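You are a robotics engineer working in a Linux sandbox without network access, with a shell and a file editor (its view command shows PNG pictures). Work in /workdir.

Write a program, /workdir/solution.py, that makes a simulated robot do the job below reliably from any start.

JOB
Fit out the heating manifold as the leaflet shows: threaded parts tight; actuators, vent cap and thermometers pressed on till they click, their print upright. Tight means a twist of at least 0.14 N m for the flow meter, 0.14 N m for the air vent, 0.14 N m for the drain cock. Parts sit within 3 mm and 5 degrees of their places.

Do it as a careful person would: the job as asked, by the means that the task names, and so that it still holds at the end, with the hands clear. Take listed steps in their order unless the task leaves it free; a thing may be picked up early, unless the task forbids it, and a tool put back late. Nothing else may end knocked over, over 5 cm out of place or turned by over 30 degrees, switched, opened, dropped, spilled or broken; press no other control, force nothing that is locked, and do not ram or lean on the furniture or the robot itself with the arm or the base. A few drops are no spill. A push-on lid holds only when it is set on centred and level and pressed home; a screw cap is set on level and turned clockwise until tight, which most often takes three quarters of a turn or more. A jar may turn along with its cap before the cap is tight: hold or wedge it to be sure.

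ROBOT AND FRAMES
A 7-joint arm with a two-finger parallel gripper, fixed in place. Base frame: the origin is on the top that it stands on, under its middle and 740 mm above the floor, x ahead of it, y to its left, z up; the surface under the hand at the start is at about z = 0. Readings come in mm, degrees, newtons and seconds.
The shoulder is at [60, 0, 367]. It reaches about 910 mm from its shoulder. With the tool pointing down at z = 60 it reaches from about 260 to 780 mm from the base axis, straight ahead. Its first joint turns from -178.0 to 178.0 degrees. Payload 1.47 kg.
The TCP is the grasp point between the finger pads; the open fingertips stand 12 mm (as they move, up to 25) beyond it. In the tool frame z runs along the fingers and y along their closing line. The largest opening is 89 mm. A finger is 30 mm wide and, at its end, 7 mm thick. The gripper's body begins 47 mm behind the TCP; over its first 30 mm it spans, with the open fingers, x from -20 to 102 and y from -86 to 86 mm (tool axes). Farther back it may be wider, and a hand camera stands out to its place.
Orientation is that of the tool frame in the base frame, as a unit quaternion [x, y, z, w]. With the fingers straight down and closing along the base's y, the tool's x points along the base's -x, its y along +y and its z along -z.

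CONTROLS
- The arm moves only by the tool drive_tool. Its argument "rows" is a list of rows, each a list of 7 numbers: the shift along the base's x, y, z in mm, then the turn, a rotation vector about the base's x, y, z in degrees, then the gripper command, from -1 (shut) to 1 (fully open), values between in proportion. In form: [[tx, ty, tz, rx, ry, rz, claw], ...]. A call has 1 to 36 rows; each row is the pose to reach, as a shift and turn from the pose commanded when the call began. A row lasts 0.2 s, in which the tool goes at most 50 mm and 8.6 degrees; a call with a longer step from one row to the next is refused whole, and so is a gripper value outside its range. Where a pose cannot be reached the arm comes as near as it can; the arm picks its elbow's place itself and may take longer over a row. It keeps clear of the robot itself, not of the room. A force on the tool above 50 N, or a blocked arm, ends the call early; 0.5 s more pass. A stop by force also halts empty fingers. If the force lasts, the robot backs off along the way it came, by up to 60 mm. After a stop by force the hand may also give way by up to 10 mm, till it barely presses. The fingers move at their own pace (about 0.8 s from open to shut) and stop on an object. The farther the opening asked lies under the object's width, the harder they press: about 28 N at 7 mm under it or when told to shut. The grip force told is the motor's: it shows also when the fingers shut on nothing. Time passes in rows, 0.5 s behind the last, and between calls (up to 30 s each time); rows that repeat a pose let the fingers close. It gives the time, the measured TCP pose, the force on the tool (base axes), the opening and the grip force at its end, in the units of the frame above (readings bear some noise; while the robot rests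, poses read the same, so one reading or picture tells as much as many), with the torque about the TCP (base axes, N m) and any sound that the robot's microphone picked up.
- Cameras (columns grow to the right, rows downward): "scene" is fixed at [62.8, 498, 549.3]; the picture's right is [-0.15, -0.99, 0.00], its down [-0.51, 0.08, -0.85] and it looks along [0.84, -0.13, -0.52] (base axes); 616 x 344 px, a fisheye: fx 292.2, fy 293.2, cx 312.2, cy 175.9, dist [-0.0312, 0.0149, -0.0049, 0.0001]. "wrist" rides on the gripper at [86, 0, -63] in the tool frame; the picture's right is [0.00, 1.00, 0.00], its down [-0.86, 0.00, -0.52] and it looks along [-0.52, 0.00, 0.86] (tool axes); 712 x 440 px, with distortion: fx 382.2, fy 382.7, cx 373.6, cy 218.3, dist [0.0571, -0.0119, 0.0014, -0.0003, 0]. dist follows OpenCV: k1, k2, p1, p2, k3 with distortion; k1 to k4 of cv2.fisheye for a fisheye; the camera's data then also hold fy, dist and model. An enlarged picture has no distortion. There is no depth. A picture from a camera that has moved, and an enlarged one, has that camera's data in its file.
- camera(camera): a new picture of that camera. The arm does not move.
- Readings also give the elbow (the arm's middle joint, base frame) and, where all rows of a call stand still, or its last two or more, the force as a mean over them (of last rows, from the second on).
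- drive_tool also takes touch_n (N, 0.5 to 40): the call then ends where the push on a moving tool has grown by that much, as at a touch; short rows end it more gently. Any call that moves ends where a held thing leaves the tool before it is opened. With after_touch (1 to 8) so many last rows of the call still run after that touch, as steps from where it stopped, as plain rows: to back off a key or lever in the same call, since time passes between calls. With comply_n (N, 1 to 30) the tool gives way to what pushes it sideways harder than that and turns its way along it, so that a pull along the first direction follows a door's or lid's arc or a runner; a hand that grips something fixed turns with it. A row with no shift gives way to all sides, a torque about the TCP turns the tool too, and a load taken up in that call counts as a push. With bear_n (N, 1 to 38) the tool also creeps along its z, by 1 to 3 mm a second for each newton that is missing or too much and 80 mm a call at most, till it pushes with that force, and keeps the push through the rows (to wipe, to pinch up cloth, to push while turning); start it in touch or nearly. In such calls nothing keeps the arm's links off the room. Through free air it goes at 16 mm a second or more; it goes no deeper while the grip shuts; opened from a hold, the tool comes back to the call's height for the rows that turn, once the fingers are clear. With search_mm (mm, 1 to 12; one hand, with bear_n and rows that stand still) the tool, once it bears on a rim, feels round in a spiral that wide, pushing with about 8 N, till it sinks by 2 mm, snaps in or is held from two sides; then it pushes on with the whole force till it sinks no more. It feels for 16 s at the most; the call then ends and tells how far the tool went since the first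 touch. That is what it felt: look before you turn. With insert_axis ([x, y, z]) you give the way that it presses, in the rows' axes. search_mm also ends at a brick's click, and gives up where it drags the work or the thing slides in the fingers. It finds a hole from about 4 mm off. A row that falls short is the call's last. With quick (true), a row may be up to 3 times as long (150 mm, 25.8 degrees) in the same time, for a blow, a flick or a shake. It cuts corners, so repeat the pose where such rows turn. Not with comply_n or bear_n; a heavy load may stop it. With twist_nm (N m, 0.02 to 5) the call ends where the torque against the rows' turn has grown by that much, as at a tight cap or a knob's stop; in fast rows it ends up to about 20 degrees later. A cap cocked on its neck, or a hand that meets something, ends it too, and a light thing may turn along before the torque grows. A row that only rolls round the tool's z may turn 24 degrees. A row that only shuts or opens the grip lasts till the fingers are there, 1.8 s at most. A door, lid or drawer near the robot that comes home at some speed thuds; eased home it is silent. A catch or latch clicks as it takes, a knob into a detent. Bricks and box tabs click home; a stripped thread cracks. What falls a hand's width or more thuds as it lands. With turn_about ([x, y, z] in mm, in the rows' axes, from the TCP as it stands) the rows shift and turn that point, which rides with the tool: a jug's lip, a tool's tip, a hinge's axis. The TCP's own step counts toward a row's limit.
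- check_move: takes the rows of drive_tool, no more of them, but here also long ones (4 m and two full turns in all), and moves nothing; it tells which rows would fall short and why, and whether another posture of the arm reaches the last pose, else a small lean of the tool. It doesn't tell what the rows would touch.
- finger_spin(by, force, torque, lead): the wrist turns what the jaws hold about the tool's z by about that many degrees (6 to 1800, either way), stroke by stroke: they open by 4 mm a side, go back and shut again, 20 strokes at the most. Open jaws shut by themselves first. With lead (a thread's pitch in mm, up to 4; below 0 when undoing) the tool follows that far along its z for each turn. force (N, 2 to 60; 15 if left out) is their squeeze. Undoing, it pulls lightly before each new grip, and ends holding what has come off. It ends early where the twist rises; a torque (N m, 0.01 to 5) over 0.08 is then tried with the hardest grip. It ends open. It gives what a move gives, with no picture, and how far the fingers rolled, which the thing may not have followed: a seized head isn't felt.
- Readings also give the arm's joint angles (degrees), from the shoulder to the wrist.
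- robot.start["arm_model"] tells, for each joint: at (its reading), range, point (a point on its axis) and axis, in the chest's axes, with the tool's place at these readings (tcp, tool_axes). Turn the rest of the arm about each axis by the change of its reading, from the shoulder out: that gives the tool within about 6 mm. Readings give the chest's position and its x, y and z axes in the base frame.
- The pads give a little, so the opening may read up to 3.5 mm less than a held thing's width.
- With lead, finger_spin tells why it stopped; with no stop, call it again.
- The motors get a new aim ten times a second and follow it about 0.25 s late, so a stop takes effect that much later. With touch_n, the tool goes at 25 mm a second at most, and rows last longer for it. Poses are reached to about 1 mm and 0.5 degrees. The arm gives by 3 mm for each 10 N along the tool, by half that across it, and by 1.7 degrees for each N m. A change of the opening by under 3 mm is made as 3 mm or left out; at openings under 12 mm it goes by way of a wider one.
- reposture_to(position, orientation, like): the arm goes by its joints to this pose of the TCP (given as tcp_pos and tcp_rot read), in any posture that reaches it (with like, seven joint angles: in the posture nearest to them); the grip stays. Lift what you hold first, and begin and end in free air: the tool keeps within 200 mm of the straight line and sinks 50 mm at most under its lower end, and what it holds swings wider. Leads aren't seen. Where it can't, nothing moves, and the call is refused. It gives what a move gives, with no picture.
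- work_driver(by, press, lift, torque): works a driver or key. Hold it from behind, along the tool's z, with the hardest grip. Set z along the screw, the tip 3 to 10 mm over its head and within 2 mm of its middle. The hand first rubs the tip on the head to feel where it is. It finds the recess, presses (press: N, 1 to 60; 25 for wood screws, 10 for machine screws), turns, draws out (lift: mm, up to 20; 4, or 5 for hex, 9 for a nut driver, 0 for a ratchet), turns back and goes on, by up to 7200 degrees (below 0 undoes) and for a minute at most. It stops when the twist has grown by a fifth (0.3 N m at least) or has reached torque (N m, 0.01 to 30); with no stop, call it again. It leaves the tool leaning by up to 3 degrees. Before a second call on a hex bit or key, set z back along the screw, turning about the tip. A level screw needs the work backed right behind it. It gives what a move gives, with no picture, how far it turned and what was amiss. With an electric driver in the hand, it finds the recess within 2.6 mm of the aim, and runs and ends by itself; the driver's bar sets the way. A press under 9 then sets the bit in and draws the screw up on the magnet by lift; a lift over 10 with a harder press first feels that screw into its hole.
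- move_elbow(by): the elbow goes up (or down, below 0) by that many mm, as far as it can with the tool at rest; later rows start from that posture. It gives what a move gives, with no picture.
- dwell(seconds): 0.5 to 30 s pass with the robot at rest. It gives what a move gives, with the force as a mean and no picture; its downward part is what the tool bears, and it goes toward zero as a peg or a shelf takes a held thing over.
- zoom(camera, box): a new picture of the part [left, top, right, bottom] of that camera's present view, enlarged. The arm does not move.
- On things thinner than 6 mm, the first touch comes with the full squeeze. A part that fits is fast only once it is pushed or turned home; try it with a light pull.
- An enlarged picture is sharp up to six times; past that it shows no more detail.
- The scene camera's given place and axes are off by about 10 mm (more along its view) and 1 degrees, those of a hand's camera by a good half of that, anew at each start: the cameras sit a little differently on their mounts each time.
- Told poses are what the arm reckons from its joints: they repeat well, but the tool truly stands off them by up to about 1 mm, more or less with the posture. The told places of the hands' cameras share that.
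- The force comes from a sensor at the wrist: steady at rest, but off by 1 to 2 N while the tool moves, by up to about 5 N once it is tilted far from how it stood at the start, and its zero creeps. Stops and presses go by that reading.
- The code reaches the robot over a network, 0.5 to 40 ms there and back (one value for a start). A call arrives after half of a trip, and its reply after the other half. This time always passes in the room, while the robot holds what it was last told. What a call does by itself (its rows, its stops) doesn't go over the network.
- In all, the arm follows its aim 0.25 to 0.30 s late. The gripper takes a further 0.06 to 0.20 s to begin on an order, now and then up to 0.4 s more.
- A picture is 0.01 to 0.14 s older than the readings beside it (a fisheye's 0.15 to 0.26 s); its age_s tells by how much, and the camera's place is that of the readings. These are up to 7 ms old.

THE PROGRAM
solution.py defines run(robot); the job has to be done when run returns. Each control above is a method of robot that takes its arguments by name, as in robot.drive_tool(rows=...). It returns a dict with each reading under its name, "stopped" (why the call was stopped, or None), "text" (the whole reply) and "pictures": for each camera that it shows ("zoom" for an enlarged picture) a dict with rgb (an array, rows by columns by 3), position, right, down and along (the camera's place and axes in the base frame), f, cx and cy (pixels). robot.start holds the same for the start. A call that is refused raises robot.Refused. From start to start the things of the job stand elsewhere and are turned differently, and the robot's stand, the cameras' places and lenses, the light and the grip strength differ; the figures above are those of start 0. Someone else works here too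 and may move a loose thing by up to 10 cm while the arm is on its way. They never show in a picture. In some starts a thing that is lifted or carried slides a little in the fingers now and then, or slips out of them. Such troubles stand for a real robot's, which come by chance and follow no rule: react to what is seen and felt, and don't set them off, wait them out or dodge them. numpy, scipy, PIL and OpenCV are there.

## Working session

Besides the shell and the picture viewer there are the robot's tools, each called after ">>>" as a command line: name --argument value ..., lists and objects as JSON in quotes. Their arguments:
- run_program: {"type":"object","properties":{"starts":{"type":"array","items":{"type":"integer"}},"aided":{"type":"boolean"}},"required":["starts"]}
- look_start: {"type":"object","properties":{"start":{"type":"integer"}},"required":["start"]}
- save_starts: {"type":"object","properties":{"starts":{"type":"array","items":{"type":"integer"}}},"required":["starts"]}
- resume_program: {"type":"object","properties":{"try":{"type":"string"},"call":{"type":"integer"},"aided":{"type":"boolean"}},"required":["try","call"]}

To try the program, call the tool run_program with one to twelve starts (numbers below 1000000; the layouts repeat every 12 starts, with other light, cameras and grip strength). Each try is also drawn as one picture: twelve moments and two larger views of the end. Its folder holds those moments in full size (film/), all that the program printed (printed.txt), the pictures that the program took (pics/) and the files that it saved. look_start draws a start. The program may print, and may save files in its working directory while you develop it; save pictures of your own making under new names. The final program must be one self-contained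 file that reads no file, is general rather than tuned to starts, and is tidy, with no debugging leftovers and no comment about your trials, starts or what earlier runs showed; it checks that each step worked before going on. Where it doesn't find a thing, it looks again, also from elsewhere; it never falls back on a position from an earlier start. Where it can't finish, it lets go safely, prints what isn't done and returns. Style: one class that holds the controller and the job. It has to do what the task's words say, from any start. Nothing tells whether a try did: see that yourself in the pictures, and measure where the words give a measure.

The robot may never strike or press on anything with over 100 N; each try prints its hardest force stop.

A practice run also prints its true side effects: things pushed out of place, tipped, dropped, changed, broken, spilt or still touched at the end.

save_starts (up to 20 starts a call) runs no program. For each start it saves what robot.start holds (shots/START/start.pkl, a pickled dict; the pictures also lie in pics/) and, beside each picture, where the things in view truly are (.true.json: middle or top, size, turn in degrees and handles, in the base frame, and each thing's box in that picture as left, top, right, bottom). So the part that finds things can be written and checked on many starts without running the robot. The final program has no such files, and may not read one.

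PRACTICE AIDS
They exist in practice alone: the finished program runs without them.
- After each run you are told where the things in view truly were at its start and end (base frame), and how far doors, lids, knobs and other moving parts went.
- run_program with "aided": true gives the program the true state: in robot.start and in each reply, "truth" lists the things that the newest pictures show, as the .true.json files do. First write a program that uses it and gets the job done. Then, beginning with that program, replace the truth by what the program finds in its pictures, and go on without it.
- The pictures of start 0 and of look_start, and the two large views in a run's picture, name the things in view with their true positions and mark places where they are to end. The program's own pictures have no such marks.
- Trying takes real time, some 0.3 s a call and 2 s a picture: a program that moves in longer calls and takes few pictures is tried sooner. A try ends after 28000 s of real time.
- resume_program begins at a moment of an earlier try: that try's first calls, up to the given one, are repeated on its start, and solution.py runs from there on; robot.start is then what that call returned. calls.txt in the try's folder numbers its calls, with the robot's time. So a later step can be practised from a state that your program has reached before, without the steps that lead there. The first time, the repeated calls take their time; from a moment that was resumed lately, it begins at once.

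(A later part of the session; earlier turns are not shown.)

```bash
cd /workdir && ./lg 029_start0 | grep -B12 -A4 "hardest at 8\|above 50\|force on the tool" | head -40 | cut -c1-220; grep -n "hardest at 82" runs/029_start0/log.txt | head -1 | cut -c1-400
```

```text
792 t=1542 drive {n: 1 [-0.5 -0.3 -2 0 0 0 -1]} p [450.6 142.1 116.3] F [-5.3 -0.5 19.5] w 0.0
793 t=1542 drive {n: 1 [-0.6 -0.2 -2 0 0 0 -1]} p [450.6 142.1 116.1] F [-5.2 -1 21.7] w 0.0
794 t=1543 drive {n: 1 [-0.6 -0.2 -2 0 0 0 -1]} p [450.4 142.2 115.6] F [-5.5 -1.7 25] w 0.0
795 t=1544 drive {n: 1 [-0.6 -0.3 -1.5 0 0 0 -1]} p [450.2 142.5 115.2] F [-6.4 -2 27.7] w 0.0
796 t=1545 drive {n: 1 [-0.7 -0.3 -0.7 0 0 0 -1]} p [450.1 142.3 115.1] F [-5.3 -1.1 27.2] w 0.0
797 t=1546 drive {n: 1 [-0.6 -0.2 -0.8 0 0 0 -1]} p [450.1 142.3 115.1] F [-6.1 -1.3 29.5] w 0.0
798 t=1546 drive {n: 1 [4.4 2.1 10.7 0 0 0 -1]} p [450.4 142.5 115.2] F [-2.1 -1 8.2] w 0.0
799 t=1547 drive {n: 1 [0 0 -2 0 0 0 -1]} p [450.4 142.6 115.2] F [-3.9 -0.3 12.6] w 0.0
800 t=1548 drive {n: 1 [-0.2 0.1 -2 0 0 0 -1]} p [450.4 142.6 115.2] F [-4.3 -1.3 16.6] w 0.0
801 t=1549 drive {n: 1 [-0.2 0 -2 0 0 0 -1]} p [450.5 142.6 115.1] F [-6.2 -1.9 21.3] w 0.0
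802 t=1550 drive {n: 1 [-0.4 -0.1 -2 0 0 0 -1]} p [450.6 142.6 115.1] F [-8 -2.6 26.2] w 0.0
803 t=1550 drive {n: 1 [-0.6 -0.2 -2 0 0 0 -1]} p [450.5 142.7 115.1] F [-8.3 -3.5 30.1] w 0.0
804 t=1551 drive {n: 1 [-0.6 -0.2 -2 0 0 0 -1]} p [450.2 142.7 111.4] F [0.9 1.7 0] w 0.0 stopped in row 1: the force on the tool passed its limit at 82 N (the readings are from after the stop); the commanded pose is now
805 t=1552 drive {n: 2 [0 0 50 0 0 0 -1]} p [449.9 142.1 161.4] F [1 1.4 -0.1] w 0.0
 TRUE {centre: [451 143 73] yaw: -135 tilt: 0 foot_top_z: [58 87]}
CHECK 806 red thermometer 4
TAKE red thermometer [ 316.7 -386.6 14.5] [ 0. 0. 10.] lean 0 0 cost 0
927:804 t=1551 drive {'n': 1, 'last': [-0.6, -0.2, -2.0, 0.0, 0.0, 0.0, -1.0]} p [450.2 142.7 111.4] F [0.9, 1.7, 0.0] T [-0.24, 0.14, -0.01] w 0.0 g 22.6 | stopped in row 1: the force on the tool passed its limit at 82 N (the readings are from after the stop); the commanded pose is now the measured one heard: snap stops so far: 1, the hardest at 82 N stopped in row 1: the force on the tool passed
```

```bash
cd /workdir
grep -n "CHECK\|TROUBLE" runs/029_start2/log.txt | sed -n 8,14p; ./lg 029_start2 | awk '/CHECK.*drain cock/{c++} c==1' | cut -c1-230 | sed -n 8,75p
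```

```text
367:CHECK 323 drain cock 5
422:TROUBLE the drain cock is not tight
425:CHECK 373 drain cock 5
454:TROUBLE the drain cock is not tight
457:CHECK 402 drain cock 5
487:TROUBLE the drain cock is not tight
490:CHECK 432 drain cock 5
328 t=749 drive {n: 1 [-0.5 -7 -11.3 0 -0.1 0.4 -0.1]} p [418.7 442.5 78.7] F [-0.1 0.1 -0.1] w 40.4
329 t=752 drive {touch_n: 5 n: 12 [-4.6 -28.9 -48.2 0 0.3 -0.1 -0.1]} p [413.5 414.5 30.4] F [0.1 0 0.3] w 40.8
330 t=753 drive {n: 1 [0 0 0 0 0 0 -1]} p [413.5 414.4 30.5] F [-0.2 -0.2 0.7] w 28.8
331 t=754 drive {n: 1 [0 0 2 0 0 0 -1]} p [413.5 414.1 32.1] F [0.3 0.1 -1.4] w 28.8
332 t=755 drive {n: 5 [0 0 70 0 0 0 -1]} p [412.8 413.5 101.8] F [0 -0.3 -1.5] w 28.8
333 t=756 repos {} p [412.7 413.2 231.5] F [0.2 -0.3 -1.8] w 28.8
334 t=758 repos {} p [388.1 168.6 259. ] F [0.1 0 -0.9] w 28.8
335 t=760 repos {} p [231.1 72.6 270.5] F [0.3 0 -0.3] w 28.8
336 t=762 repos {} p [231.6 72.3 140. ] F [0.2 -0.1 -0.7] w 28.8
 TRUE {centre: [218 80 109] yaw: -30 tilt: 1 foot_top_z: [81 136]}
 HOLD guess [218.3 80. 109. ] fit [218.9 79.6 109.2] [ 3.2 -1.8 99.9] slide [ 0.9 0. -1.3 -2. ] 0.41
338 t=762 drive {n: 1 [-0.4 -0.3 0.5 0 0 0.1 -1]} p [231.1 72.1 141. ] F [0.2 -0.2 -0.7] w 28.8
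339 t=765 drive {touch_n: 3 n: 9 [0.1 -0.1 -26.5 0 0 0.1 -1]} p [231.2 72.5 123.5] F [0.1 0 0.8] w 28.8 stopped in row 8: touch; stopped in row 8: touch;
340 t=765 drive {n: 1 [0 0 -2 0 0 0 -1]} p [231.2 72.5 123.4] F [-0.4 3 8.4] w 28.8
341 t=766 drive {n: 1 [0 0 2.7 0 0 0 -1]} p [231.2 72.5 123.5] F [0.7 3.1 -3.1] w 28.8
342 t=767 drive {touch_n: 4 n: 5 [-2.3 -3.9 0 0 0 0 -1]} p [231. 72.6 123.7] F [-0.2 0 -0.6] w 28.8 stopped in row 3: touch; stopped in row 3: touch;
343 t=769 drive {touch_n: 4 n: 5 [2.5 3.8 -0.2 0 0 0 -1]} p [231.5 73.1 123.5] F [-0.2 -0.2 -0.8] w 28.8 stopped in row 5: touch; stopped in row 5: touch;
344 t=769 drive {n: 1 [-0.2 -0.2 0.1 0 0 0 -1]} p [231.5 73.1 123.5] F [-0.1 -0.3 -0.7] w 28.8
345 t=771 drive {n: 1 [0 0 0 0 0 0 -0.1]} p [231.7 71.9 123.5] F [0 -0.5 0.3] w 38.8
346 t=772 drive {n: 4 [35.5 -20.5 28.7 0 0 0 -0.1]} p [266.9 51.6 152.6] F [0 0 -0.2] w 38.8
347 t=773 drive {n: 1 [0 0 0 0 0 0 -0]} p [267. 51.8 152.5] F [0.1 -0.1 0.1] w 43.6
348 t=775 repos {} p [488.5 4.3 264.7] F [0.1 -0.3 -0.5] w 44.0
349 t=777 repos {} p [445.3 131.3 246.7] F [0.3 -0.4 -0.4] w 44.0
350 t=779 repos {} p [218.1 79.2 174.4] F [0.3 -0.4 -0.3] w 44.0
351 t=781 drive {touch_n: 5 n: 10 [-0.1 0.5 -45.1 0 0.3 0.2 -0]} p [217.6 80.7 129.1] F [0.1 0.1 -0.3] w 43.6
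352 t=783 drive {n: 1 [0 0 0 0 0 0 -1]} p [217.6 80.7 129.1] F [0.2 -0.3 0.5] w 28.4
353 t=785 finge {by: 120 lead: 1.5 torque: 0.196 force: 15} p [217.6 80.7 129.1] F [0.3 -0.4 0.4] w 28.4 the arm has no room for the strokes fingers rolled: 0.0 strokes: 0 stopped: the arm has no room for the strokes
354 t=786 drive {turn_about: [0.36094522683995933 -0.9869363404632878 -65.1] n: 1 [0.5 -1.1 -0.2 -0.1 -0.1 -0.3 -0.4]} p [218.9 78.7 129. ] F [0.1 0 -0.4] w 28.4
355 t=787 drive {n: 1 [0 0 0 0 0 0 -1]} p [218.6 79.5 129.1] F [-0.3 0 -0.5] w 28.4
356 t=788 drive {turn_about: [-0.6390547731600407 0.21306365953671502 -65.1] n: 1 [0 0 0 0 0 -1 -1]} p [218.6 79.8 129.2] F [-0.6 0.7 0.2] w 28.4
357 t=789 drive {turn_about: [-0.6390547731600407 -0.08693634046328214 -65.19999999999999] n: 1 [0 0 0 0 0 -1 -1]} p [218.7 79.8 129.1] F [0.2 0.2 0.2] w 28.4
358 t=790 drive {turn_about: [-0.739054773160035 -0.08693634046328214 -65.1] n: 1 [0 0 0 0 0 -1 -1]} p [218.7 79.9 129.1] F [0 0.1 -0.1] w 28.4
359 t=790 drive {turn_about: [-0.739054773160035 -0.18693634046329066 -65.1] n: 1 [0 0 0 0 0 -1 -1]} p [218.8 79.9 129.1] F [0.1 0.2 -0.5] w 28.4
360 t=791 drive {turn_about: [-0.8390547731600577 -0.18693634046329066 -65.1] n: 1 [0 0 0 0 0 -1 -1]} p [218.8 79.9 129.1] F [0.2 -0.1 0] w 28.4
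361 t=792 drive {turn_about: [-0.8390547731600577 -0.18693634046329066 -65.1] n: 1 [0 0 0 0 0 -1 -1]} p [218.6 79.4 129.1] F [-0.6 1.9 -0.2] w 28.4
362 t=792 drive {turn_about: [-0.6390547731600407 0.31306365953670934 -65.1] n: 1 [0 0 0 0 0 -1 -1]} p [218.7 79.5 129.1] F [0.2 0.3 -0.2] w 28.4
363 t=793 drive {turn_about: [-0.739054773160035 0.21306365953671502 -65.1] n: 1 [0 0 0 0 0 -1 -1]} p [218.7 79.6 129.1] F [0.2 -0.1 0.3] w 28.4
364 t=794 drive {turn_about: [-0.739054773160035 0.1130636595367207 -65.1] n: 1 [0 0 0 0 0 -1 -1]} p [218.8 79.6 129.1] F [0 -0.1 0] w 28.4
365 t=795 drive {turn_about: [-0.8390547731600577 0.1130636595367207 -65.1] n: 1 [0 0 0 0 0 -1 -1]} p [218.6 79.8 129.2] F [-0.5 0.5 0.2] w 28.4
366 t=796 drive {turn_about: [-0.6390547731600407 -0.08693634046328214 -65.19999999999999] n: 1 [0 0 0 0 0 -1 -1]} p [218.7 79.8 129.1] F [0 0.3 -0.1] w 28.4
367 t=796 drive {turn_about: [-0.739054773160035 -0.08693634046328214 -65.1] n: 1 [0 0 0 0 0 -1 -1]} p [218.7 79.8 129.1] F [0 0.3 0] w 28.4
368 t=797 drive {turn_about: [-0.739054773160035 -0.08693634046328214 -65.1] n: 1 [0 0 0 0 0 -1 -1]} p [218.4 79.8 129.1] F [-0.6 -0.7 -0.2] w 28.4
369 t=798 drive {turn_about: [-0.43905477316005204 -0.08693634046328214 -65.1] n: 1 [0 0 0 0 0 -1 -1]} p [218.4 79.8 129.1] F [-0.3 -0.4 0.2] w 28.4
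370 t=798 drive {turn_about: [-0.43905477316005204 -0.08693634046328214 -65.1] n: 1 [0 0 0 0 0 0.5 -1]} p [218.4 79.8 129.1] F [-0.2 -0.5 0.1] w 28.4
371 t=800 drive {n: 1 [0 0 0 0 0 0 -0.1]} p [218.4 79.8 129. ] F [0 -0.4 -0.1] w 40.4
372 t=801 drive {n: 4 [0 0 50 0 0 0 -0.1]} p [218.1 79.4 179.2] F [0.1 -0.2 -0.5] w 40.4
TROUBLE the drain cock is not tight
RECOVER
373 t=802 dwell {seconds: 1} p [218.2 79.3 179. ] F [0.2 -0.3 -0.3] w 40.4
```

```bash
cd /workdir && grep -n "CHECK\|TROUBLE\|TAKE" runs/029_start1/log.txt | tail -12; ./lg 029_start1 | awk '/CHECK.*valve insert/{c++} c>=1' | cut -c1-250 | sed -n 1,32p; grep -c REFUSED runs/029_start*/log.txt
```

```text
288:TAKE lock ring [658.9 201.1   7. ] [ 0.  0. 10.] lean 0 0 cost 0
326:CHECK 280 lock ring 3
327:TAKE lock ring [287.4  58.2   7. ] [ 0.  0. 10.] lean 0 0 cost 0
362:CHECK 310 drain cock 5
363:TAKE drain cock [193.  237.4  13.5] [9.8 1.9 0.5] lean 55 0 cost 11
445:CHECK 387 air vent 0
446:TAKE air vent [388.3  82.1  16.9] [-3.1 -9.5  0.3] lean 90 0 cost 73
469:TAKE air vent [407.9 299.6  16.9] [-1.6 -9.9  0.3] lean 45 0 cost 7
528:CHECK 458 vent cap 0
529:TAKE vent cap [448.2 -60.4   7. ] [ 0.  0. 10.] lean 0 0 cost 24
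563:CHECK 487 valve insert 6
564:TAKE valve insert [ 105.4 -467.3   14.5] [ 0.  0. 10.] lean 0 0 cost 10
CHECK 487 valve insert 6
TAKE valve insert [ 105.4 -467.3 14.5] [ 0. 0. 10.] lean 0 0 cost 10
488 t=1165 drive {n: 1 [0 0 0 0 0 0 -0.2]} p [ 207.2 -236.2 201.7] F [1.3 1.9 1] w 34.0
489 t=1167 repos {} p [ 105. -467.2 110.6] F [1 1.6 1.4] w 34.0
 TRUE {centre: [107 -468 15] yaw: 148 tilt: 0 foot_top_z: [0 29]}
 SEEN (array([ 106.2 -467.4 14.5]) np.float64(0.79))
491 t=1168 drive {n: 1 [1.2 -0.2 -13.5 -0.2 0.1 0.1 -0.2]} p [ 106.9 -467.4 97.5] F [0.9 1.7 1.3] w 34.0
492 t=1171 drive {touch_n: 5 n: 12 [-0.7 0 -56.4 0.5 -0.1 0.1 -0.2]} p [ 106. -467.3 41.5] F [1.2 1.6 1.2] w 34.0
493 t=1172 drive {n: 1 [0 0 0 0 0 0 -1]} p [ 105.9 -467.1 41.3] F [1.3 1.9 1.2] w 21.5
494 t=1173 drive {n: 1 [0 0 2 0 0 0 -1]} p [ 105.7 -466.9 43.2] F [1.1 1.7 0.6] w 21.5
495 t=1175 drive {n: 5 [0 0 70 0 0 0 -1]} p [ 106. -467. 113.3] F [1.1 1.6 0.5] w 21.5
496 t=1177 repos {} p [ 198.1 -412.5 140.9] F [0.9 1.5 0.8] w 21.5
496 reposture_to {} REFUSED it found no way there; nothing moved [-100.1 10.7 29.7 146.5 50. 9.5 -75.2] [-124.6 0.1 67.9 164.9 97.1 -11.5 -64. ] [ 101. -285. 126.]
497 t=1179 repos {} p [ 170. -360.8 137.1] F [1.3 1.5 0.6] w 21.5
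497 reposture_to {} REFUSED it found no way there; nothing moved [-107.2 4.8 43.5 155.8 72.9 -0.2 -69. ] [-124.6 0.1 67.9 164.9 97.1 -11.5 -64. ] [ 101. -285. 126.]
498 t=1180 repos {} p [ 139.9 -326. 131.5] F [1.3 1.6 1.2] w 21.5
498 reposture_to {} REFUSED it found no way there; nothing moved [-105.4 2. 45.3 160.2 86.4 -5.5 -67.3] [-124.6 0.1 67.9 164.9 97.1 -11.5 -64. ] [ 101. -285. 126.]
499 t=1181 repos {} p [ 122.4 -305.6 128.7] F [1.2 2.1 0.5] w 21.5
499 reposture_to {} REFUSED it found no way there; nothing moved [-103.9 0.5 45.8 163.4 88.6 -8.2 -62. ] [-124.6 0.1 67.9 164.9 97.1 -11.5 -64. ] [ 101. -285. 126.]
500 t=1182 repos {} p [ 111.6 -295.7 127.6] F [1.1 1.7 0.5] w 21.5
500 reposture_to {} REFUSED it found no way there; nothing moved [-103.3 -0.3 45.9 164.8 90.8 -9.2 -61. ] [-124.6 0.1 67.9 164.9 97.1 -11.5 -64. ] [ 101. -285. 126.]
501 t=1182 repos {} p [ 106.6 -290.5 126.9] F [0.6 2.3 0.4] w 21.5
501 reposture_to {} REFUSED it found no way there; nothing moved [-103. -0.6 45.8 165.4 92. -9.7 -60.8] [-124.6 0.1 67.9 164.9 97.1 -11.5 -64. ] [ 101. -285. 126.]
502 t=1183 repos {} p [ 103.6 -288.3 126.8] F [1.1 1.6 0.6] w 21.5
502 reposture_to {} REFUSED it found no way there; nothing moved [-102.8 -0.2 45.8 165. 95. -10.7 -62.9] [-124.6 0.1 67.9 164.9 97.1 -11.5 -64. ] [ 101. -285. 126.]
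503 t=1184 repos {} p [ 101.6 -286.7 126.5] F [1.4 1.7 0.6] w 21.5
503 reposture_to {} REFUSED it found no way there; nothing moved [-102.8 -0.5 45.7 165.4 94.9 -10.5 -62.3] [-124.6 0.1 67.9 164.9 97.1 -11.5 -64. ] [ 101. -285. 126.]
504 t=1185 repos {} p [ 100.6 -286.3 126.4] F [0.9 1.8 0.8] w 21.5
504 reposture_to {} REFUSED it found no way there; nothing moved [-102.8 -0.7 45.6 165.6 94.6 -10.4 -62. ] [-124.6 0.1 67.9 164.9 97.1 -11.5 -64. ] [ 101. -285. 126.]
505 t=1186 repos {} p [ 100.2 -285.7 126.3] F [0.8 1.9 0.3] w 21.5
505 reposture_to {} REFUSED it found no way there; nothing moved [-102.9 -0.8 45.6 165.7 94.3 -10.3 -61.8] [-124.6 0.1 67.9 164.9 97.1 -11.5 -64. ] [ 101. -285. 126.]
506 t=1187 repos {} p [ 100. -285.7 126.4] F [1.2 1.7 0.8] w 21.5
runs/029_start0/log.txt:3
runs/029_start1/log.txt:975
runs/029_start2/log.txt:5
runs/029_start3/log.txt:2626
```

```bash
cd /workdir && grep -n "CHECK\|TROUBLE\|TAKE" runs/029_start3/log.txt | grep -v "drain cock"| cut -c1-120; grep "finger_spin\|finge" runs/029_start3/log.txt | grep -c "no room"; grep REFUSED runs/029_start3/log.txt | head -3 | cut -c1-400
```

```text
24:CHECK 23 make_room
28:TAKE flow meter [260.  268.8  10.5] [-4.4 -8.9 -1. ] lean None None cost 19
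50:CHECK 41 flow meter 1
51:TAKE flow meter [-14.7 529.7  10.5] [ 1.4 -9.8 -1. ] lean 65 0 cost 21
63:TROUBLE the flow meter slipped out of the fingers
69:CHECK 53 flow meter 1
70:TAKE flow meter [-14.5 527.3  10.5] [ 1.2 -9.9 -1. ] lean 55 0 cost 21
104:TROUBLE the flow meter did not go in
118:CHECK 92 flow meter 1
119:TAKE flow meter [ -14.4 -370.3   10.5] [ 7.8  6.2 -1. ] lean 65 0 cost 21
183:CHECK 150 flow meter 2
184:TAKE flow meter [414.2 394.1  10.5] [ 8.2  5.7 -1. ] lean 75 1 cost 20
245:CHECK 206 flow meter 3
246:TAKE flow meter [135.4 604.9  10.5] [ 5.   8.6 -1. ] lean 105 1 cost 20
268:TAKE flow meter [-14.7 559.7  10.5] [-9.5 -3.  -1. ] lean 75 1 cost 20
326:CHECK 276 lock ring 1
327:TAKE lock ring [ 76.8 416.4   7. ] [ 0.  0. 10.] lean 0 0 cost 0
361:CHECK 305 lock ring 2
362:TAKE lock ring [437.2 233.3   7. ] [ 0.  0. 10.] lean 0 0 cost 0
396:CHECK 334 lock ring 3
397:TAKE lock ring [258.5 597.4   7. ] [ 0.  0. 10.] lean 0 0 cost 0
772:CHECK 637 air vent 0
773:TAKE air vent [  1.6 260.6  16.9] [-9.9 -1.7  0.3] lean 90 0 cost 41
793:TAKE air vent [-14.7 439.7  16.9] [-5.1 -8.6  0.3] lean 65 0 cost 10
855:CHECK 709 vent cap 0
856:TAKE vent cap [489.9 404.6   7. ] [ 0.  0. 10.] lean 0 0 cost 8
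870:TROUBLE the fingers did not get round the vent cap
873:CHECK 721 vent cap 0
874:TAKE vent cap [489.7 404.1   7. ] [ 0.  0. 10.] lean 0 0 cost 8
880:TROUBLE the vent cap is not where it was
883:CHECK 725 vent cap 0
884:TAKE vent cap [524.5 440.5   7. ] [ 0.  0. 10.] lean 0 0 cost 8
919:CHECK 755 valve insert 6
920:TAKE valve insert [ 501.9 -218.9   14.5] [ 0.  0. 10.] lean 0 0 cost 10
1017:TROUBLE the valve insert stands too high
1021:CHECK 834 valve insert 6
1038:TROUBLE the valve insert stands too high
1042:CHECK 846 valve insert 6
1137:TROUBLE the valve insert did not go home
1140:CHECK 925 valve insert 6
1421:TROUBLE the valve insert did not go home
1424:CHECK 1066 valve insert 6
1639:TROUBLE the valve insert did not go home
1642:CHECK 1185 valve insert 6
1652:TROUBLE the valve insert stands too high
1656:CHECK 1192 valve insert 6
1663:TROUBLE the valve insert stands too high
1667:CHECK 1198 valve insert 6
1804:TROUBLE the valve insert did not go home
1807:CHECK 1291 valve insert 7
1808:TAKE valve insert [  38.9 -242.9   14.5] [ 0.  0. 10.] lean 0 0 cost 10
1851:CHECK 1329 valve insert 8
1852:TAKE valve insert [420.  -18.6  14.5] [ 0.  0. 10.] lean 0 0 cost 10
8
101 reposture_to {} REFUSED it found no way there; nothing moved [-59.4  13.4  -8.1 146.6 111.3 -30.3 -40.1] [-53.5   6.1  -1.8 153.7  83.5  22.7 -10.8] [ 285. -282.  116.]
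387 reposture_to {} REFUSED it found no way there; nothing moved [ -59.2  -13.1   33.2  155.9 -104.2   -7.6    2.5] [ -73.   -26.7   49.4  163.3 -147.6  -39.4    7.1] [217. -20. 174.]
388 reposture_to {} REFUSED it found no way there; nothing moved [ -65.6  -19.6   40.6  159.5 -126.2  -23.5    5. ] [ -73.   -26.7   49.4  163.3 -147.6  -39.4    7.1] [217. -20. 174.]
```

```bash
cd /workdir && for f in runs/02[5-9]*/log.txt; do grep REFUSED $f | sed 's/.*nothing moved//' | awk '{k=$0; sub(/^[^]]*\]/,"",k); if(k!=p) print; p=k}' | head -6; done | cut -c1-160; grep -h REFUSED runs/02[5-9]*/log.txt | sed 's/.*REFUSED//; s/\[.*//' | sort | uniq -c; sed -n 388,400p runs/029_start3/log.txt | cut -c1-100
```

```text
 [  36.3   17.9   36.1  134.3   32.5   54.8 -139.7] [  0.5  11.8  -1.8 135.6  35.3  80.7  21.9] [327. 127. 197.]
 [  38.7   17.9   33.4  133.1   32.6   56.6 -140.2] [  0.9  11.9  -2.7 135.   35.   81.4  21.9] [329. 124. 199.]
 [ 77.6 -18.9  10.2 160.3  77.1  35.   64.3] [ 78.   -0.3  10.5 148.   96.6 -16.1  18.7] [211. 397. 221.]
 [ 73.   -0.4  15.5 148.1  96.3 -16.   19.2] [ 78.3  18.3  10.8 135.8 116.1 -67.3 -26.8] [292. 266. 270.]
 [-62.7  -2.4  -4.2 164.6  -0.6  17.6 -66.7] [-39.8   0.6  29.7 163.4  72.4 -11.3 -97. ] [ 357. -171.  143.]
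 [-28.9   0.2  18.4 164.   69.5 -10.9 -94.4] [ -16.9    3.7   63.6  162.2  145.3  -40.3 -127.4] [208.  -6. 161.]
 [ 35.5  51.8  -0.4  66.9  -5.9  91.9 -11.2] [ 50.   40.2 -31.6 105.2 -20.4  91.2 144.7] [445.  10. 197.]
 [ 65.1  12.5   5.5 128.1 124.2 -38.3 -70.4] [  6.2   0.6   1.6 139.1  86.5  19.9 -16.3] [556.  80. 251.]
 [ 65.1  12.5   5.5 128.1 124.2 -38.3 -70.4] [ 35.6   6.5   3.5 133.6 105.4  -9.2 -43.4] [509. 224. 241.]
 [ 38.6   6.9   0.1 131.9 112.7  -9.2 -50.8] [  6.2   0.6   1.6 139.1  86.5  19.9 -16.3] [556.  80. 251.]
 [-60.7   2.5   4.4 170.  -59.   -9.8  23.6] [ -97.   -16.7   44.4  144.6 -147.9  -38.4  123.9] [ 298. -174.  238.]
 [-60.7   2.5   4.4 170.  -59.   -9.8  23.6] [ -78.8   -7.1   24.4  157.3 -103.4  -24.1   73.8] [ 370. -165.  206.]
 [21.6 41.6  6.5 84.7  3.  84.  12.8] [ 58.5  33.6 -33.9 117.1 -29.5  81.6 144.2] [440.  12. 198.]
 [ 16.7  32.1   2.8 134.5 -92.3 -29.4  25.9] [ -2.9  14.8   7.8 131.7 -51.   12.7  15.5] [589.  64. 188.]
 [ -63.8   -9.3  -17.4  132.5 -133.4  -19.5   78.9] [ -26.8   -3.9  -11.4  129.7 -103.5   24.2   41.5] [ 487. -375.  381.]
 [   9.5   26.7    2.6  145.7 -103.5  -30.8   14.9] [  1.2  10.2   6.1 142.  -67.5  10.  -10.5] [515.  91. 160.]
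 [ 43.1  19.5   2.  120.6  -8.5  70.4  -8.9] [ 54.6  27.1 -52.1 136.1 -23.2  77.  147. ] [ 308. -135.  197.]
 [ 54.2  17.6  -6.5 164.1  67.1 -28.4 -89.4] [ 44.2  24.7  -3.3 130.2   0.3  26.7 -39.8] [407. 294.  85.]
 [-100.1   10.7   29.7  146.5   50.     9.5  -75.2] [-124.6    0.1   67.9  164.9   97.1  -11.5  -64. ] [ 101. -285.  126.]
 [-23.9  17.5  -2.3 135.5   1.3  27.2 -27.4] [-47.7  17.2  24.1 131.9  98.6 -23.4  -6.7] [ 420. -325.  189.]
 [   3.9   22.8  -40.7  132.  -153.   -33.2    2.4] [ 16.5  -4.6 -40.1 139.9 -99.2  -8.8 -13.7] [541. -84. 293.]
 [  18.    -4.3  -41.7  139.5 -100.    -9.2  -13. ] [ 29.  -31.9 -39.5 147.8 -45.4  15.6 -29.8] [529. -57. 403.]
 [ 25.9 -10.5 -17.4 141.4  80.9 -31.3 -10.2] [ 50.   -4.6 -10.7 133.1  34.1  11.6 -27.1] [502. 344. 366.]
 [-59.4  13.4  -8.1 146.6 111.3 -30.3 -40.1] [-53.5   6.1  -1.8 153.7  83.5  22.7 -10.8] [ 285. -282.  116.]
 [ -59.2  -13.1   33.2  155.9 -104.2   -7.6    2.5] [ -73.   -26.7   49.4  163.3 -147.6  -39.4    7.1] [217. -20. 174.]
 [ -62.6  -23.3   41.8  162.3 -154.3  -38.1   29.8] [ -70.6  -29.1   46.3  162.5 -148.9  -43.    23.1] [217. -20. 188.]
 [ -63.3  -24.4   42.1  161.8 -154.3  -39.6   30.8] [ -73.   -26.6   49.4  163.3 -147.6  -39.4    7.1] [217. -20. 174.]
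 [ -60.6  -22.    41.4  161.7 -156.4  -37.6   33.1] [ -70.6  -29.1   46.3  162.5 -148.9  -42.9   23.1] [217. -20. 188.]
 [ -65.8  -25.5   44.3  162.  -152.6  -40.2   29.1] [ -73.   -26.7   49.4  163.3 -147.6  -39.4    7.1] [217. -20. 174.]
   3625  it found no way there; nothing moved 
327 t=753 drive {'n': 1, 'last': [0.0, 0.0, -2.0, 0.0, 0.0, 0.0, -0.6]} p [313.3  99.8 114.8] F [-2.
328 t=754 drive {'n': 1, 'last': [-0.2, -0.0, -2.0, 0.0, 0.0, 0.0, -0.6]} p [313.5  99.9 114.7] F [-
329 t=755 drive {'n': 1, 'last': [-0.4, -0.1, -2.0, 0.0, 0.0, 0.0, -0.6]} p [314.7 100.6 114.6] F [-
330 t=756 drive {'n': 1, 'last': [-0.2, -0.1, -2.0, 0.0, 0.0, 0.0, -0.6]} p [314.8 100.6 114.6] F [-
331 t=757 drive {'n': 1, 'last': [-0.4, -0.1, -2.0, 0.0, 0.0, 0.0, -0.6]} p [314.8 100.6 114.5] F [-
332 t=757 drive {'n': 1, 'last': [-0.6, -0.0, -1.0, 0.0, 0.0, 0.0, -0.6]} p [314.7 100.6 114.4] F [-
333 t=759 drive {'n': 1, 'last': [1.7, 0.4, 10.4, 0.0, 0.0, 0.0, -0.6]} p [313.2  99.8 115. ] F [0.7
334 t=760 drive {'n': 2, 'last': [0.0, 0.0, 50.0, 0.0, 0.0, 0.0, -0.6]} p [312.8  99.5 165.3] F [-0.
CHECK 334 lock ring 3
TAKE lock ring [258.5 597.4   7. ] [ 0.  0. 10.] lean 0 0 cost 0
335 t=761 drive {'n': 1, 'last': [0.0, 0.0, 0.0, 0.0, 0.0, 0.0, -0.0]} p [312.8  99.5 165.1] F [-0.7
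336 t=763 repos {} p [388.3 340.5 176.6] F [-0.7, -0.1, 0.3] T [0.01, -0.1, 0.0] w 42.8 g 0.1 |  
337 t=765 repos {} p [257.9 596.8  97.6] F [-0.3, 0.0, 1.0] T [0.01, -0.06, 0.0] w 42.4 g 0.0 |  
```

```bash
cd /workdir && ./lg 029_start3 41 91 | cut -c1-200
```

```text
41 t=80 drive {n: 4 [6.4 2.9 49.5 0 0 0 0.6]} p [ -4. 533.7 72.3] F [-0.4 0.2 0.1] w 70.8
CHECK 41 flow meter 1
TAKE flow meter [-14.7 529.7 10.5] [ 1.4 -9.8 -1. ] lean 65 0 cost 21
42 t=85 drive {n: 1 [0 0 0 0 0 0 -0.4]} p [ -4.3 534.1 72.3] F [-0.1 0.2 0] w 26.8
43 t=86 repos {} p [-17.8 513.2 122.5] F [-0.4 -0.2 -0.1] w 26.8
44 t=88 repos {} p [ -5.6 467. 90.5] F [-0.6 -1 -0.2] w 26.8
 TRUE {centre: [-15 531 11] yaw: -82 tilt: 96 foot_top_z: [-5 26]}
 SEEN (array([-15. 529.1 10.5]) np.float64(0.71))
46 t=89 drive {n: 1 [-1.7 6.9 -11.8 -0.1 0.1 -0.4 -0.4]} p [ -7.2 474.2 78.7] F [-0.7 -0.6 0.4] w 26.8
47 t=92 drive {touch_n: 5 n: 12 [-4.1 28.3 -48 -0.1 0.1 0.3 -0.4]} p [-11.4 502.6 30.9] F [-0.4 -1.1 0.2] w 26.8
48 t=93 drive {n: 1 [0 0 0 0 0 0 -1]} p [-11.7 502.6 30.9] F [-0.6 -1.2 0.1] w 14.8
49 t=94 drive {n: 1 [0 0 2 0 0 0 -1]} p [-11.8 502.6 32.8] F [-0.7 -1.1 -0.1] w 14.8
50 t=95 drive {n: 5 [0 0 70 0 0 0 -1]} p [-12. 502.2 83.1] F [-0.8 -1.2 -0.1] w 0.0 stopped in row 4: the held thing left the tool; the commanded pose is now the measured one stopped in row 4: the hel
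TROUBLE the flow meter slipped out of the fingers
RECOVER
51 t=96 dwell {seconds: 1} p [-11.9 502.5 83.2] F [-0.6 -0.8 -0.4] w 0.0
52 t=99 repos {} p [ 19. 444.9 359.8] F [-0.7 -0.2 -0.2] w 0.0
 TRUE {centre: [-14 528 11] yaw: -83 tilt: 96 foot_top_z: [-5 26]}
CHECK 53 flow meter 1
TAKE flow meter [-14.5 527.3 10.5] [ 1.2 -9.9 -1. ] lean 55 0 cost 21
54 t=101 drive {n: 1 [0 0 0 0 0 0 -0.4]} p [ 18.6 445.3 359.4] F [-1.1 -0.6 0.2] w 26.8
55 t=103 repos {} p [189.7 645.2 581. ] F [-0.8 -1.6 -0.7] w 26.8
56 t=105 repos {} p [ -5. 453.7 83.6] F [-0.9 -1.2 -0.1] w 26.8
 TRUE {centre: [-14 528 11] yaw: -83 tilt: 96 foot_top_z: [-5 26]}
 SEEN (array([-14.6 526.1 10.5]) np.float64(0.67))
58 t=107 drive {n: 1 [-1 6.9 -11.1 0 -0.2 0.4 -0.4]} p [ -5.7 459. 71.6] F [-0.7 -1 -0.4] w 26.8
59 t=110 drive {touch_n: 5 n: 12 [-5.1 38 -41.4 0.3 0.1 -0.1 -0.4]} p [-10.8 497.5 30.7] F [-0.3 -1.1 -0.1] w 26.8
60 t=111 drive {n: 1 [0 0 0 0 0 0 -1]} p [-10.8 497.5 30.6] F [-0.7 -0.9 -0.1] w 14.8
61 t=112 drive {n: 1 [0 0 2 0 0 0 -1]} p [-10.9 497.6 32.6] F [-0.6 -1 -0.6] w 14.8
62 t=114 drive {n: 5 [0 0 70 0 0 0 -1]} p [-11. 496.6 102.7] F [-0.8 -1.1 -0.7] w 14.8
63 t=117 repos {} p [218.2 359.7 248.4] F [-0.3 -0.2 -0.3] w 14.8
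64 t=119 repos {} p [324.7 60.7 139.1] F [0.9 1.2 0.3] w 14.8
 TRUE {centre: [313 39 113] yaw: 61 tilt: 4 foot_top_z: [81 144]}
 HOLD guess [313.1 40.7 112.6] fit [312.7 39.6 112.9] [ 4.1 7. 99.7] slide [ 0.6 0.2 0.2 -4.5] 0.41
66 t=120 drive {n: 1 [0.3 -0.9 0 0.1 -0.1 0 -1]} p [325.2 59.3 138.9] F [0.6 1 0.1] w 14.8
67 t=122 drive {touch_n: 3 n: 9 [-0.2 0.5 -25.8 -0.2 0.1 0 -1]} p [325.4 59.7 124.8] F [0.6 0.8 1.4] w 14.8 stopped in row 7: touch; stopped in row 7: touch;
68 t=123 drive {n: 1 [0 0 -2 0 0 0 -1]} p [325.7 60.2 124.4] F [-0.2 1.3 7.1] w 14.8
69 t=124 drive {n: 1 [0 0 2.1 0 0 0 -1]} p [325. 59.4 124.6] F [0.1 1.2 1.9] w 14.8
70 t=125 drive {touch_n: 4 n: 5 [3.9 -2.2 0 0 0 0 -1]} p [329.6 57.1 125.3] F [0 1.4 1.3] w 14.8
71 t=128 drive {touch_n: 4 n: 10 [-8.5 4.5 -0.7 0 0 0 -1]} p [320.9 61.4 125.1] F [0.3 1 1] w 14.8 stopped in row 10: touch; stopped in row 10: touch;
72 t=129 drive {n: 1 [4.1 -2 -0.5 0 0 0 -1]} p [324.7 60. 124.6] F [-0.8 2.4 3.4] w 14.8
73 t=146 drive {bear_n: 8 search_mm: 5 n: 4 [0 0 0 0 0 0 -1]} p [325. 54. 122.2] F [2.2 0.3 6.6] w 14.8 the tool went since the first touch: [0.3 -6.2 -2.1]
74 t=146 drive {n: 1 [0 0 1.5 0 0 0 -1]} p [323.6 55.2 122.5] F [1.4 1 1.6] w 14.8
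75 t=147 drive {n: 1 [0 0 -2 0 0 0 -1]} p [323.7 55.5 122.4] F [0.6 1 7] w 14.8
76 t=148 drive {n: 1 [-0.1 0 -0.5 0 0 0 -1]} p [323.7 55.5 122.4] F [0.4 0.9 7] w 14.8
77 t=148 drive {n: 1 [-0.1 0 -0.5 0 0 0 -1]} p [323.7 55.5 122.4] F [0.9 1.9 10.6] w 14.8
78 t=149 drive {n: 1 [0.2 0 3.2 0 0 0 -1]} p [323.1 54.5 122.6] F [0.9 0.8 1.5] w 14.8
79 t=151 drive {touch_n: 4 n: 5 [4 -2 0 0 0 0 -1]} p [327.2 52.6 122.5] F [0.4 1 0.3] w 14.8
80 t=153 drive {touch_n: 4 n: 10 [-8.1 3.9 0.1 0 0 0 -1]} p [319.7 56.3 122.7] F [0.2 0.9 0] w 14.8
81 t=154 drive {n: 1 [3.4 -1.8 -0.1 0 0 0 -1]} p [323.1 55. 122.6] F [0.1 1 0] w 14.8
82 t=156 drive {touch_n: 6 n: 8 [0 0 23 0 0 0 -1]} p [323. 54.2 145.8] F [0.2 1.1 -0.1] w 14.8
TROUBLE the flow meter did not go in
RECOVER
83 t=158 dwell {seconds: 1} p [323.1 54.2 145.7] F [0.1 1 -0.1] w 14.8
84 t=160 repos {} p [325.3 -11. 239.4] F [-0.4 -0.2 -0.2] w 14.8
85 t=162 repos {} p [ 436.7 -165.2 118. ] F [-0.4 -0.4 -0.3] w 14.8
86 t=164 repos {} p [ 306.2 -327.7 142.2] F [-0.4 0.7 -0.2] w 14.8
87 t=166 repos {} p [ 10. -352.7 75.7] F [0.3 0.2 -0.1] w 14.8
 TRUE {centre: [-11 -370 55] yaw: -28 tilt: 96 foot_top_z: [37 73]}
 HOLD guess [ -12.6 -370.7 55.6] fit [ -10.2 -369. 55.4] [ 77.3 62.1 -13.3] slide [-2.8 -0. -1.5 1.7] 0.48
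89 t=167 drive {n: 1 [-1.9 0.5 0 -0.1 -0.1 0 -1]} p [ 6.8 -351.9 75.1] F [0.8 0.6 0.1] w 14.8
90 t=171 drive {touch_n: 2.5 n: 17 [1.3 -0.3 -50.4 -0.1 -0.1 0 -1]} p [ 6.8 -351.9 31.5] F [0.2 0.4 0] w 14.8 stopped in row 17: touch; stopped in row 17: touch;
91 t=172 drive {n: 1 [0 0 0 0 0 0 -0.4]} p [ 7.7 -352.4 32.9] F [0.1 0.5 0.2] w 24.8
```

```bash
cd /workdir && ./lg 029_start3 709 724 | cut -c1-170; ./lg 029_start3 755 846 | grep -v REFUSED | cut -c1-170 | awk 'NR<14 || /touch|TRUE|HOLD|TROUBLE|bear|CHECK/'
```

```text
709 t=1286 drive {n: 1 [0 0 40 0 0 0 -1]} p [313. -19.9 185.5] F [-0.9 0.5 0] w 0.0
CHECK 709 vent cap 0
TAKE vent cap [489.9 404.6 7. ] [ 0. 0. 10.] lean 0 0 cost 8
710 t=1288 drive {n: 1 [0 0 0 0 0 0 -0.4]} p [312.9 -20. 186.4] F [-0.6 0.9 0.2] w 26.8
711 t=1289 repos {} p [312.6 -19.9 316.6] F [-1 0.6 1] w 26.8
712 t=1291 repos {} p [460.8 142.2 331.3] F [-0.6 0.7 0.1] w 26.8
713 t=1294 repos {} p [490.5 403.4 229.2] F [-0.8 0.7 0.6] w 26.8
714 t=1295 repos {} p [489.4 404.4 99.4] F [-0.8 0.8 0.5] w 26.8
 TRUE {centre: [490 405 7] yaw: -157 tilt: 0 foot_top_z: [0 14]}
 SEEN (array([489.7 404.1 7. ]) np.float64(0.73))
716 t=1296 drive {n: 1 [0.3 -0.3 -14.8 0.1 0.1 0.2 -0.4]} p [490.4 403.9 84.4] F [-0.6 0.7 0.5] w 26.8
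717 t=1300 drive {touch_n: 5 n: 12 [-0.7 0.2 -55.8 0 0.2 -0.3 -0.4]} p [489.6 403.7 28.2] F [-0.9 0.1 0.7] w 26.8
718 t=1301 drive {n: 1 [0 0 0 0 0 0 -1]} p [489.7 403.7 28.3] F [-0.9 0.4 0.7] w 0.0
719 t=1302 drive {n: 1 [0 0 0 0 0 0 -0.4]} p [489.7 403.8 28.3] F [-1 0.2 0.4] w 26.8
720 t=1304 drive {n: 5 [0 0 70 0 0 0 -0.4]} p [489.2 403.6 98.9] F [-1 0.7 0.2] w 26.8
TROUBLE the fingers did not get round the vent cap
RECOVER
721 t=1305 dwell {seconds: 1} p [489.8 404.3 98.1] F [-0.5 0.3 0.8] w 26.8
CHECK 721 vent cap 0
TAKE vent cap [489.7 404.1 7. ] [ 0. 0. 10.] lean 0 0 cost 8
722 t=1306 drive {n: 1 [0 0 0 0 0 0 -0.4]} p [489.8 404.3 98.1] F [-0.7 0.3 0.7] w 26.8
723 t=1307 repos {} p [489.7 404.4 99.3] F [-0.6 0.5 0.4] w 26.8
 TRUE {centre: [525 441 7] yaw: -158 tilt: 0 foot_top_z: [0 14]}
 SEEN None
TROUBLE the vent cap is not where it was
RECOVER
755 t=1345 drive {n: 2 [0 0 50 0 0 0 -1]} p [312.4 -20.4 201.6] F [-0.5 0.7 0.4] w 0.0
CHECK 755 valve insert 6
TAKE valve insert [ 501.9 -218.9 14.5] [ 0. 0. 10.] lean 0 0 cost 10
756 t=1347 drive {n: 1 [0 0 0 0 0 0 -0.2]} p [312.7 -20.4 201.5] F [-0.3 0.7 0.3] w 34.0
757 t=1349 repos {} p [ 502. -220.4 110.6] F [-0.5 0.6 0.7] w 34.0
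 TRUE {centre: [501 -218 15] yaw: 25 tilt: 0 foot_top_z: [0 29]}
 SEEN (array([ 500.8 -217.6 14.5]) np.float64(0.76))
759 t=1350 drive {n: 1 [-1.2 2.8 -13.5 -0.1 -0.1 0.1 -0.2]} p [ 500. -216.3 97.6] F [-0.6 0.2 1.2] w 34.0
760 t=1353 drive {touch_n: 5 n: 12 [0.8 -1.3 -56.5 0 0 -0.3 -0.2]} p [ 501.7 -217.1 40.3] F [-0.8 0.8 1.1] w 34.0
761 t=1354 drive {n: 1 [0 0 0 0 0 0 -1]} p [ 501.6 -217.1 40.2] F [-0.7 0.5 1] w 22.0
762 t=1355 drive {n: 1 [0 0 2 0 0 0 -1]} p [ 501.5 -216.9 42.1] F [-1.1 0.7 0.3] w 22.0
763 t=1357 drive {n: 5 [0 0 70 0 0 0 -1]} p [ 501.2 -217.2 113.2] F [-1 0.7 0.2] w 22.0
764 t=1360 repos {} p [ 543.8 -166.4 196.7] F [-1.1 -0.2 0.6] w 22.0
 TRUE {centre: [218 39 99] yaw: -79 tilt: 0 foot_top_z: [85 114]}
 HOLD guess [217.5 39.9 100.3] fit [218.4 42.5 98.5] [ -0.5 -2.7 100. ] slide [-2.4 -0.1 1.8 -1.6] 0.42
775 t=1373 drive {touch_n: 3 n: 11 [0.7 -0.7 -32.2 0.1 -0.2 0 -1]} p [216.3 39.7 121.9] F [-0.5 0 0.7] w 22.0 stopped in row 3: the arm was blocked (arm near the robots b
807 t=1398 drive {touch_n: 4 n: 5 [-4.3 1.2 0 0 0 0 -1]} p [213.4 41.3 118.7] F [-0.9 0.6 0.1] w 22.0 stopped in row 5: the arm was blocked (arm near the robots body); th
808 t=1400 drive {touch_n: 4 n: 8 [7.2 -2.9 -0.1 0 0 0 -1]} p [219.7 39. 118.8] F [-0.7 0.1 0] w 22.0 stops so far: 2
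810 t=1414 drive {bear_n: 8 search_mm: 5 n: 4 [0 0 0 0 0 0 -1]} p [219.7 39. 118.8] F [-1.1 0.1 0.2] w 22.0 out of reach approached as far as the arm can: row 1 2 3 4 (ro
815 t=1419 drive {touch_n: 4 n: 5 [-4.3 1.2 0 0 0 0 -1]} p [229. 42.3 117.4] F [-1.2 0.8 0.1] w 22.0 out of reach approached as far as the arm can: row 5 (row 5: the arm 
816 t=1420 drive {touch_n: 4 n: 5 [3.3 -2.4 0.1 0 0 0 -1]} p [231.4 39.7 117.7] F [-1.1 0.5 0.5] w 22.0 stops so far: 3
818 t=1422 drive {touch_n: 6 n: 10 [0 0 29 0 0 0 -1]} p [230.6 39.7 118. ] F [-0.9 0.6 0.3] w 22.0 stopped in row 3: the arm was blocked (arm near the robots body); the c
825 t=1432 drive {touch_n: 3 n: 17 [-0.2 0.1 -66.1 -0.1 -0.1 0 -0.8]} p [217. 39.5 117.9] F [-1.2 0.6 1.2] w 7.2 out of reach approached as far as the arm can: row 14 (ro
832 t=1439 drive {touch_n: 3 n: 16 [-0.2 0.1 -63 0.2 0.3 0 -0.8]} p [217.4 40. 127.8] F [-1.2 0.8 0.9] w 7.2 stopped in row 11: the arm was blocked (arm near the robots b
TROUBLE the valve insert stands too high
834 t=1443 drive {touch_n: 20 n: 9 [-0.2 0.2 45 0 0 0 -0.8]} p [217.2 39.7 172.6] F [-1.2 0.9 0.9] w 7.2 stops so far: 6
CHECK 834 valve insert 6
838 t=1449 drive {touch_n: 3 n: 19 [0.2 -0.3 -72 -0.2 -0.1 0 -0.8]} p [218.1 39.4 118.9] F [-0.7 0.4 0.9] w 7.2 out of reach approached as far as the arm can: row 16 (row
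844 t=1456 drive {touch_n: 3 n: 16 [0.1 -0.6 -62.9 0.3 0.2 0 -0.8]} p [217.2 40.6 127.4] F [-1.5 0.3 0.9] w 7.2 stopped in row 11: the arm was blocked (arm near the robot
TROUBLE the valve insert stands too high
846 t=1460 drive {touch_n: 20 n: 9 [0 0.2 45 0 0 0 -0.8]} p [217.6 40.6 172.7] F [-1.3 0.4 0.6] w 7.2 stops so far: 7
CHECK 846 valve insert 6
```

```bash
cd /workdir && grep -h "^775 \|^810 \|^825 \|^832 " runs/029_start3/log.txt | cut -c150-700; grep -h -o "(row [0-9]*: [^)]*)" runs/0*/log.txt | sed 's/row [0-9]*//; s/[0-9.]\+/N/g' | sort | uniq -c | sort -rn | head; grep -n "^77[0-6] \|^82[0-5] " runs/029_start3/calls.txt | cut -c1-300
```

```text
0.02] w 22.0 g 27.6 | stopped in row 3: the arm was blocked (arm near the robot's body); the commanded pose is now the measured one stops so far: 1 stopped in row 3: the arm was blocked (arm near the robot's body); the commanded pose is now the measured one
 F [-1.1, 0.1, 0.2] T [-0.01, -0.16, -0.02] w 22.0 g 27.8 |  mean force: [-0.93, 0.26, 0.22] out of reach, approached as far as the arm can: row 1, 2, 3, 4 (row 1: the arm would meet the robot's body; short by 0.0 mm and 0.0 degrees) stops so far: 2
, -0.02] w 7.2 g 0.1 |  out of reach, approached as far as the arm can: row 14 (row 14: joint 5 at its end (1 is at the shoulder); short by 6.0 mm and 0.0 degrees) stops so far: 5
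-0.02] w 7.2 g 0.2 | stopped in row 11: the arm was blocked (arm near the robot's body); the commanded pose is now the measured one stops so far: 6 stopped in row 11: the arm was blocked (arm near the robot's body); the commanded pose is now the measured one
     15 (: the arm is stretched; short by N mm and N degrees)
      7 (: joint N at its end (N is at the shoulder)
      6 (: the arm would meet the robot's body; short by N mm and N degrees)
770:770 1367.9 s reposture_to
771:771 1368.9 s reposture_to
772:772 1370.1 s drive_tool
773:773 1370.1 s zoom
774:774 1371.8 s drive_tool
775:775 1372.8 s drive_tool
776:776 1373.5 s drive_tool
820:820 1424.6 s drive_tool
821:821 1425.9 s drive_tool
822:822 1426.8 s reposture_to
823:823 1427.6 s reposture_to
824:824 1428.3 s drive_tool
825:825 1431.7 s drive_tool
```

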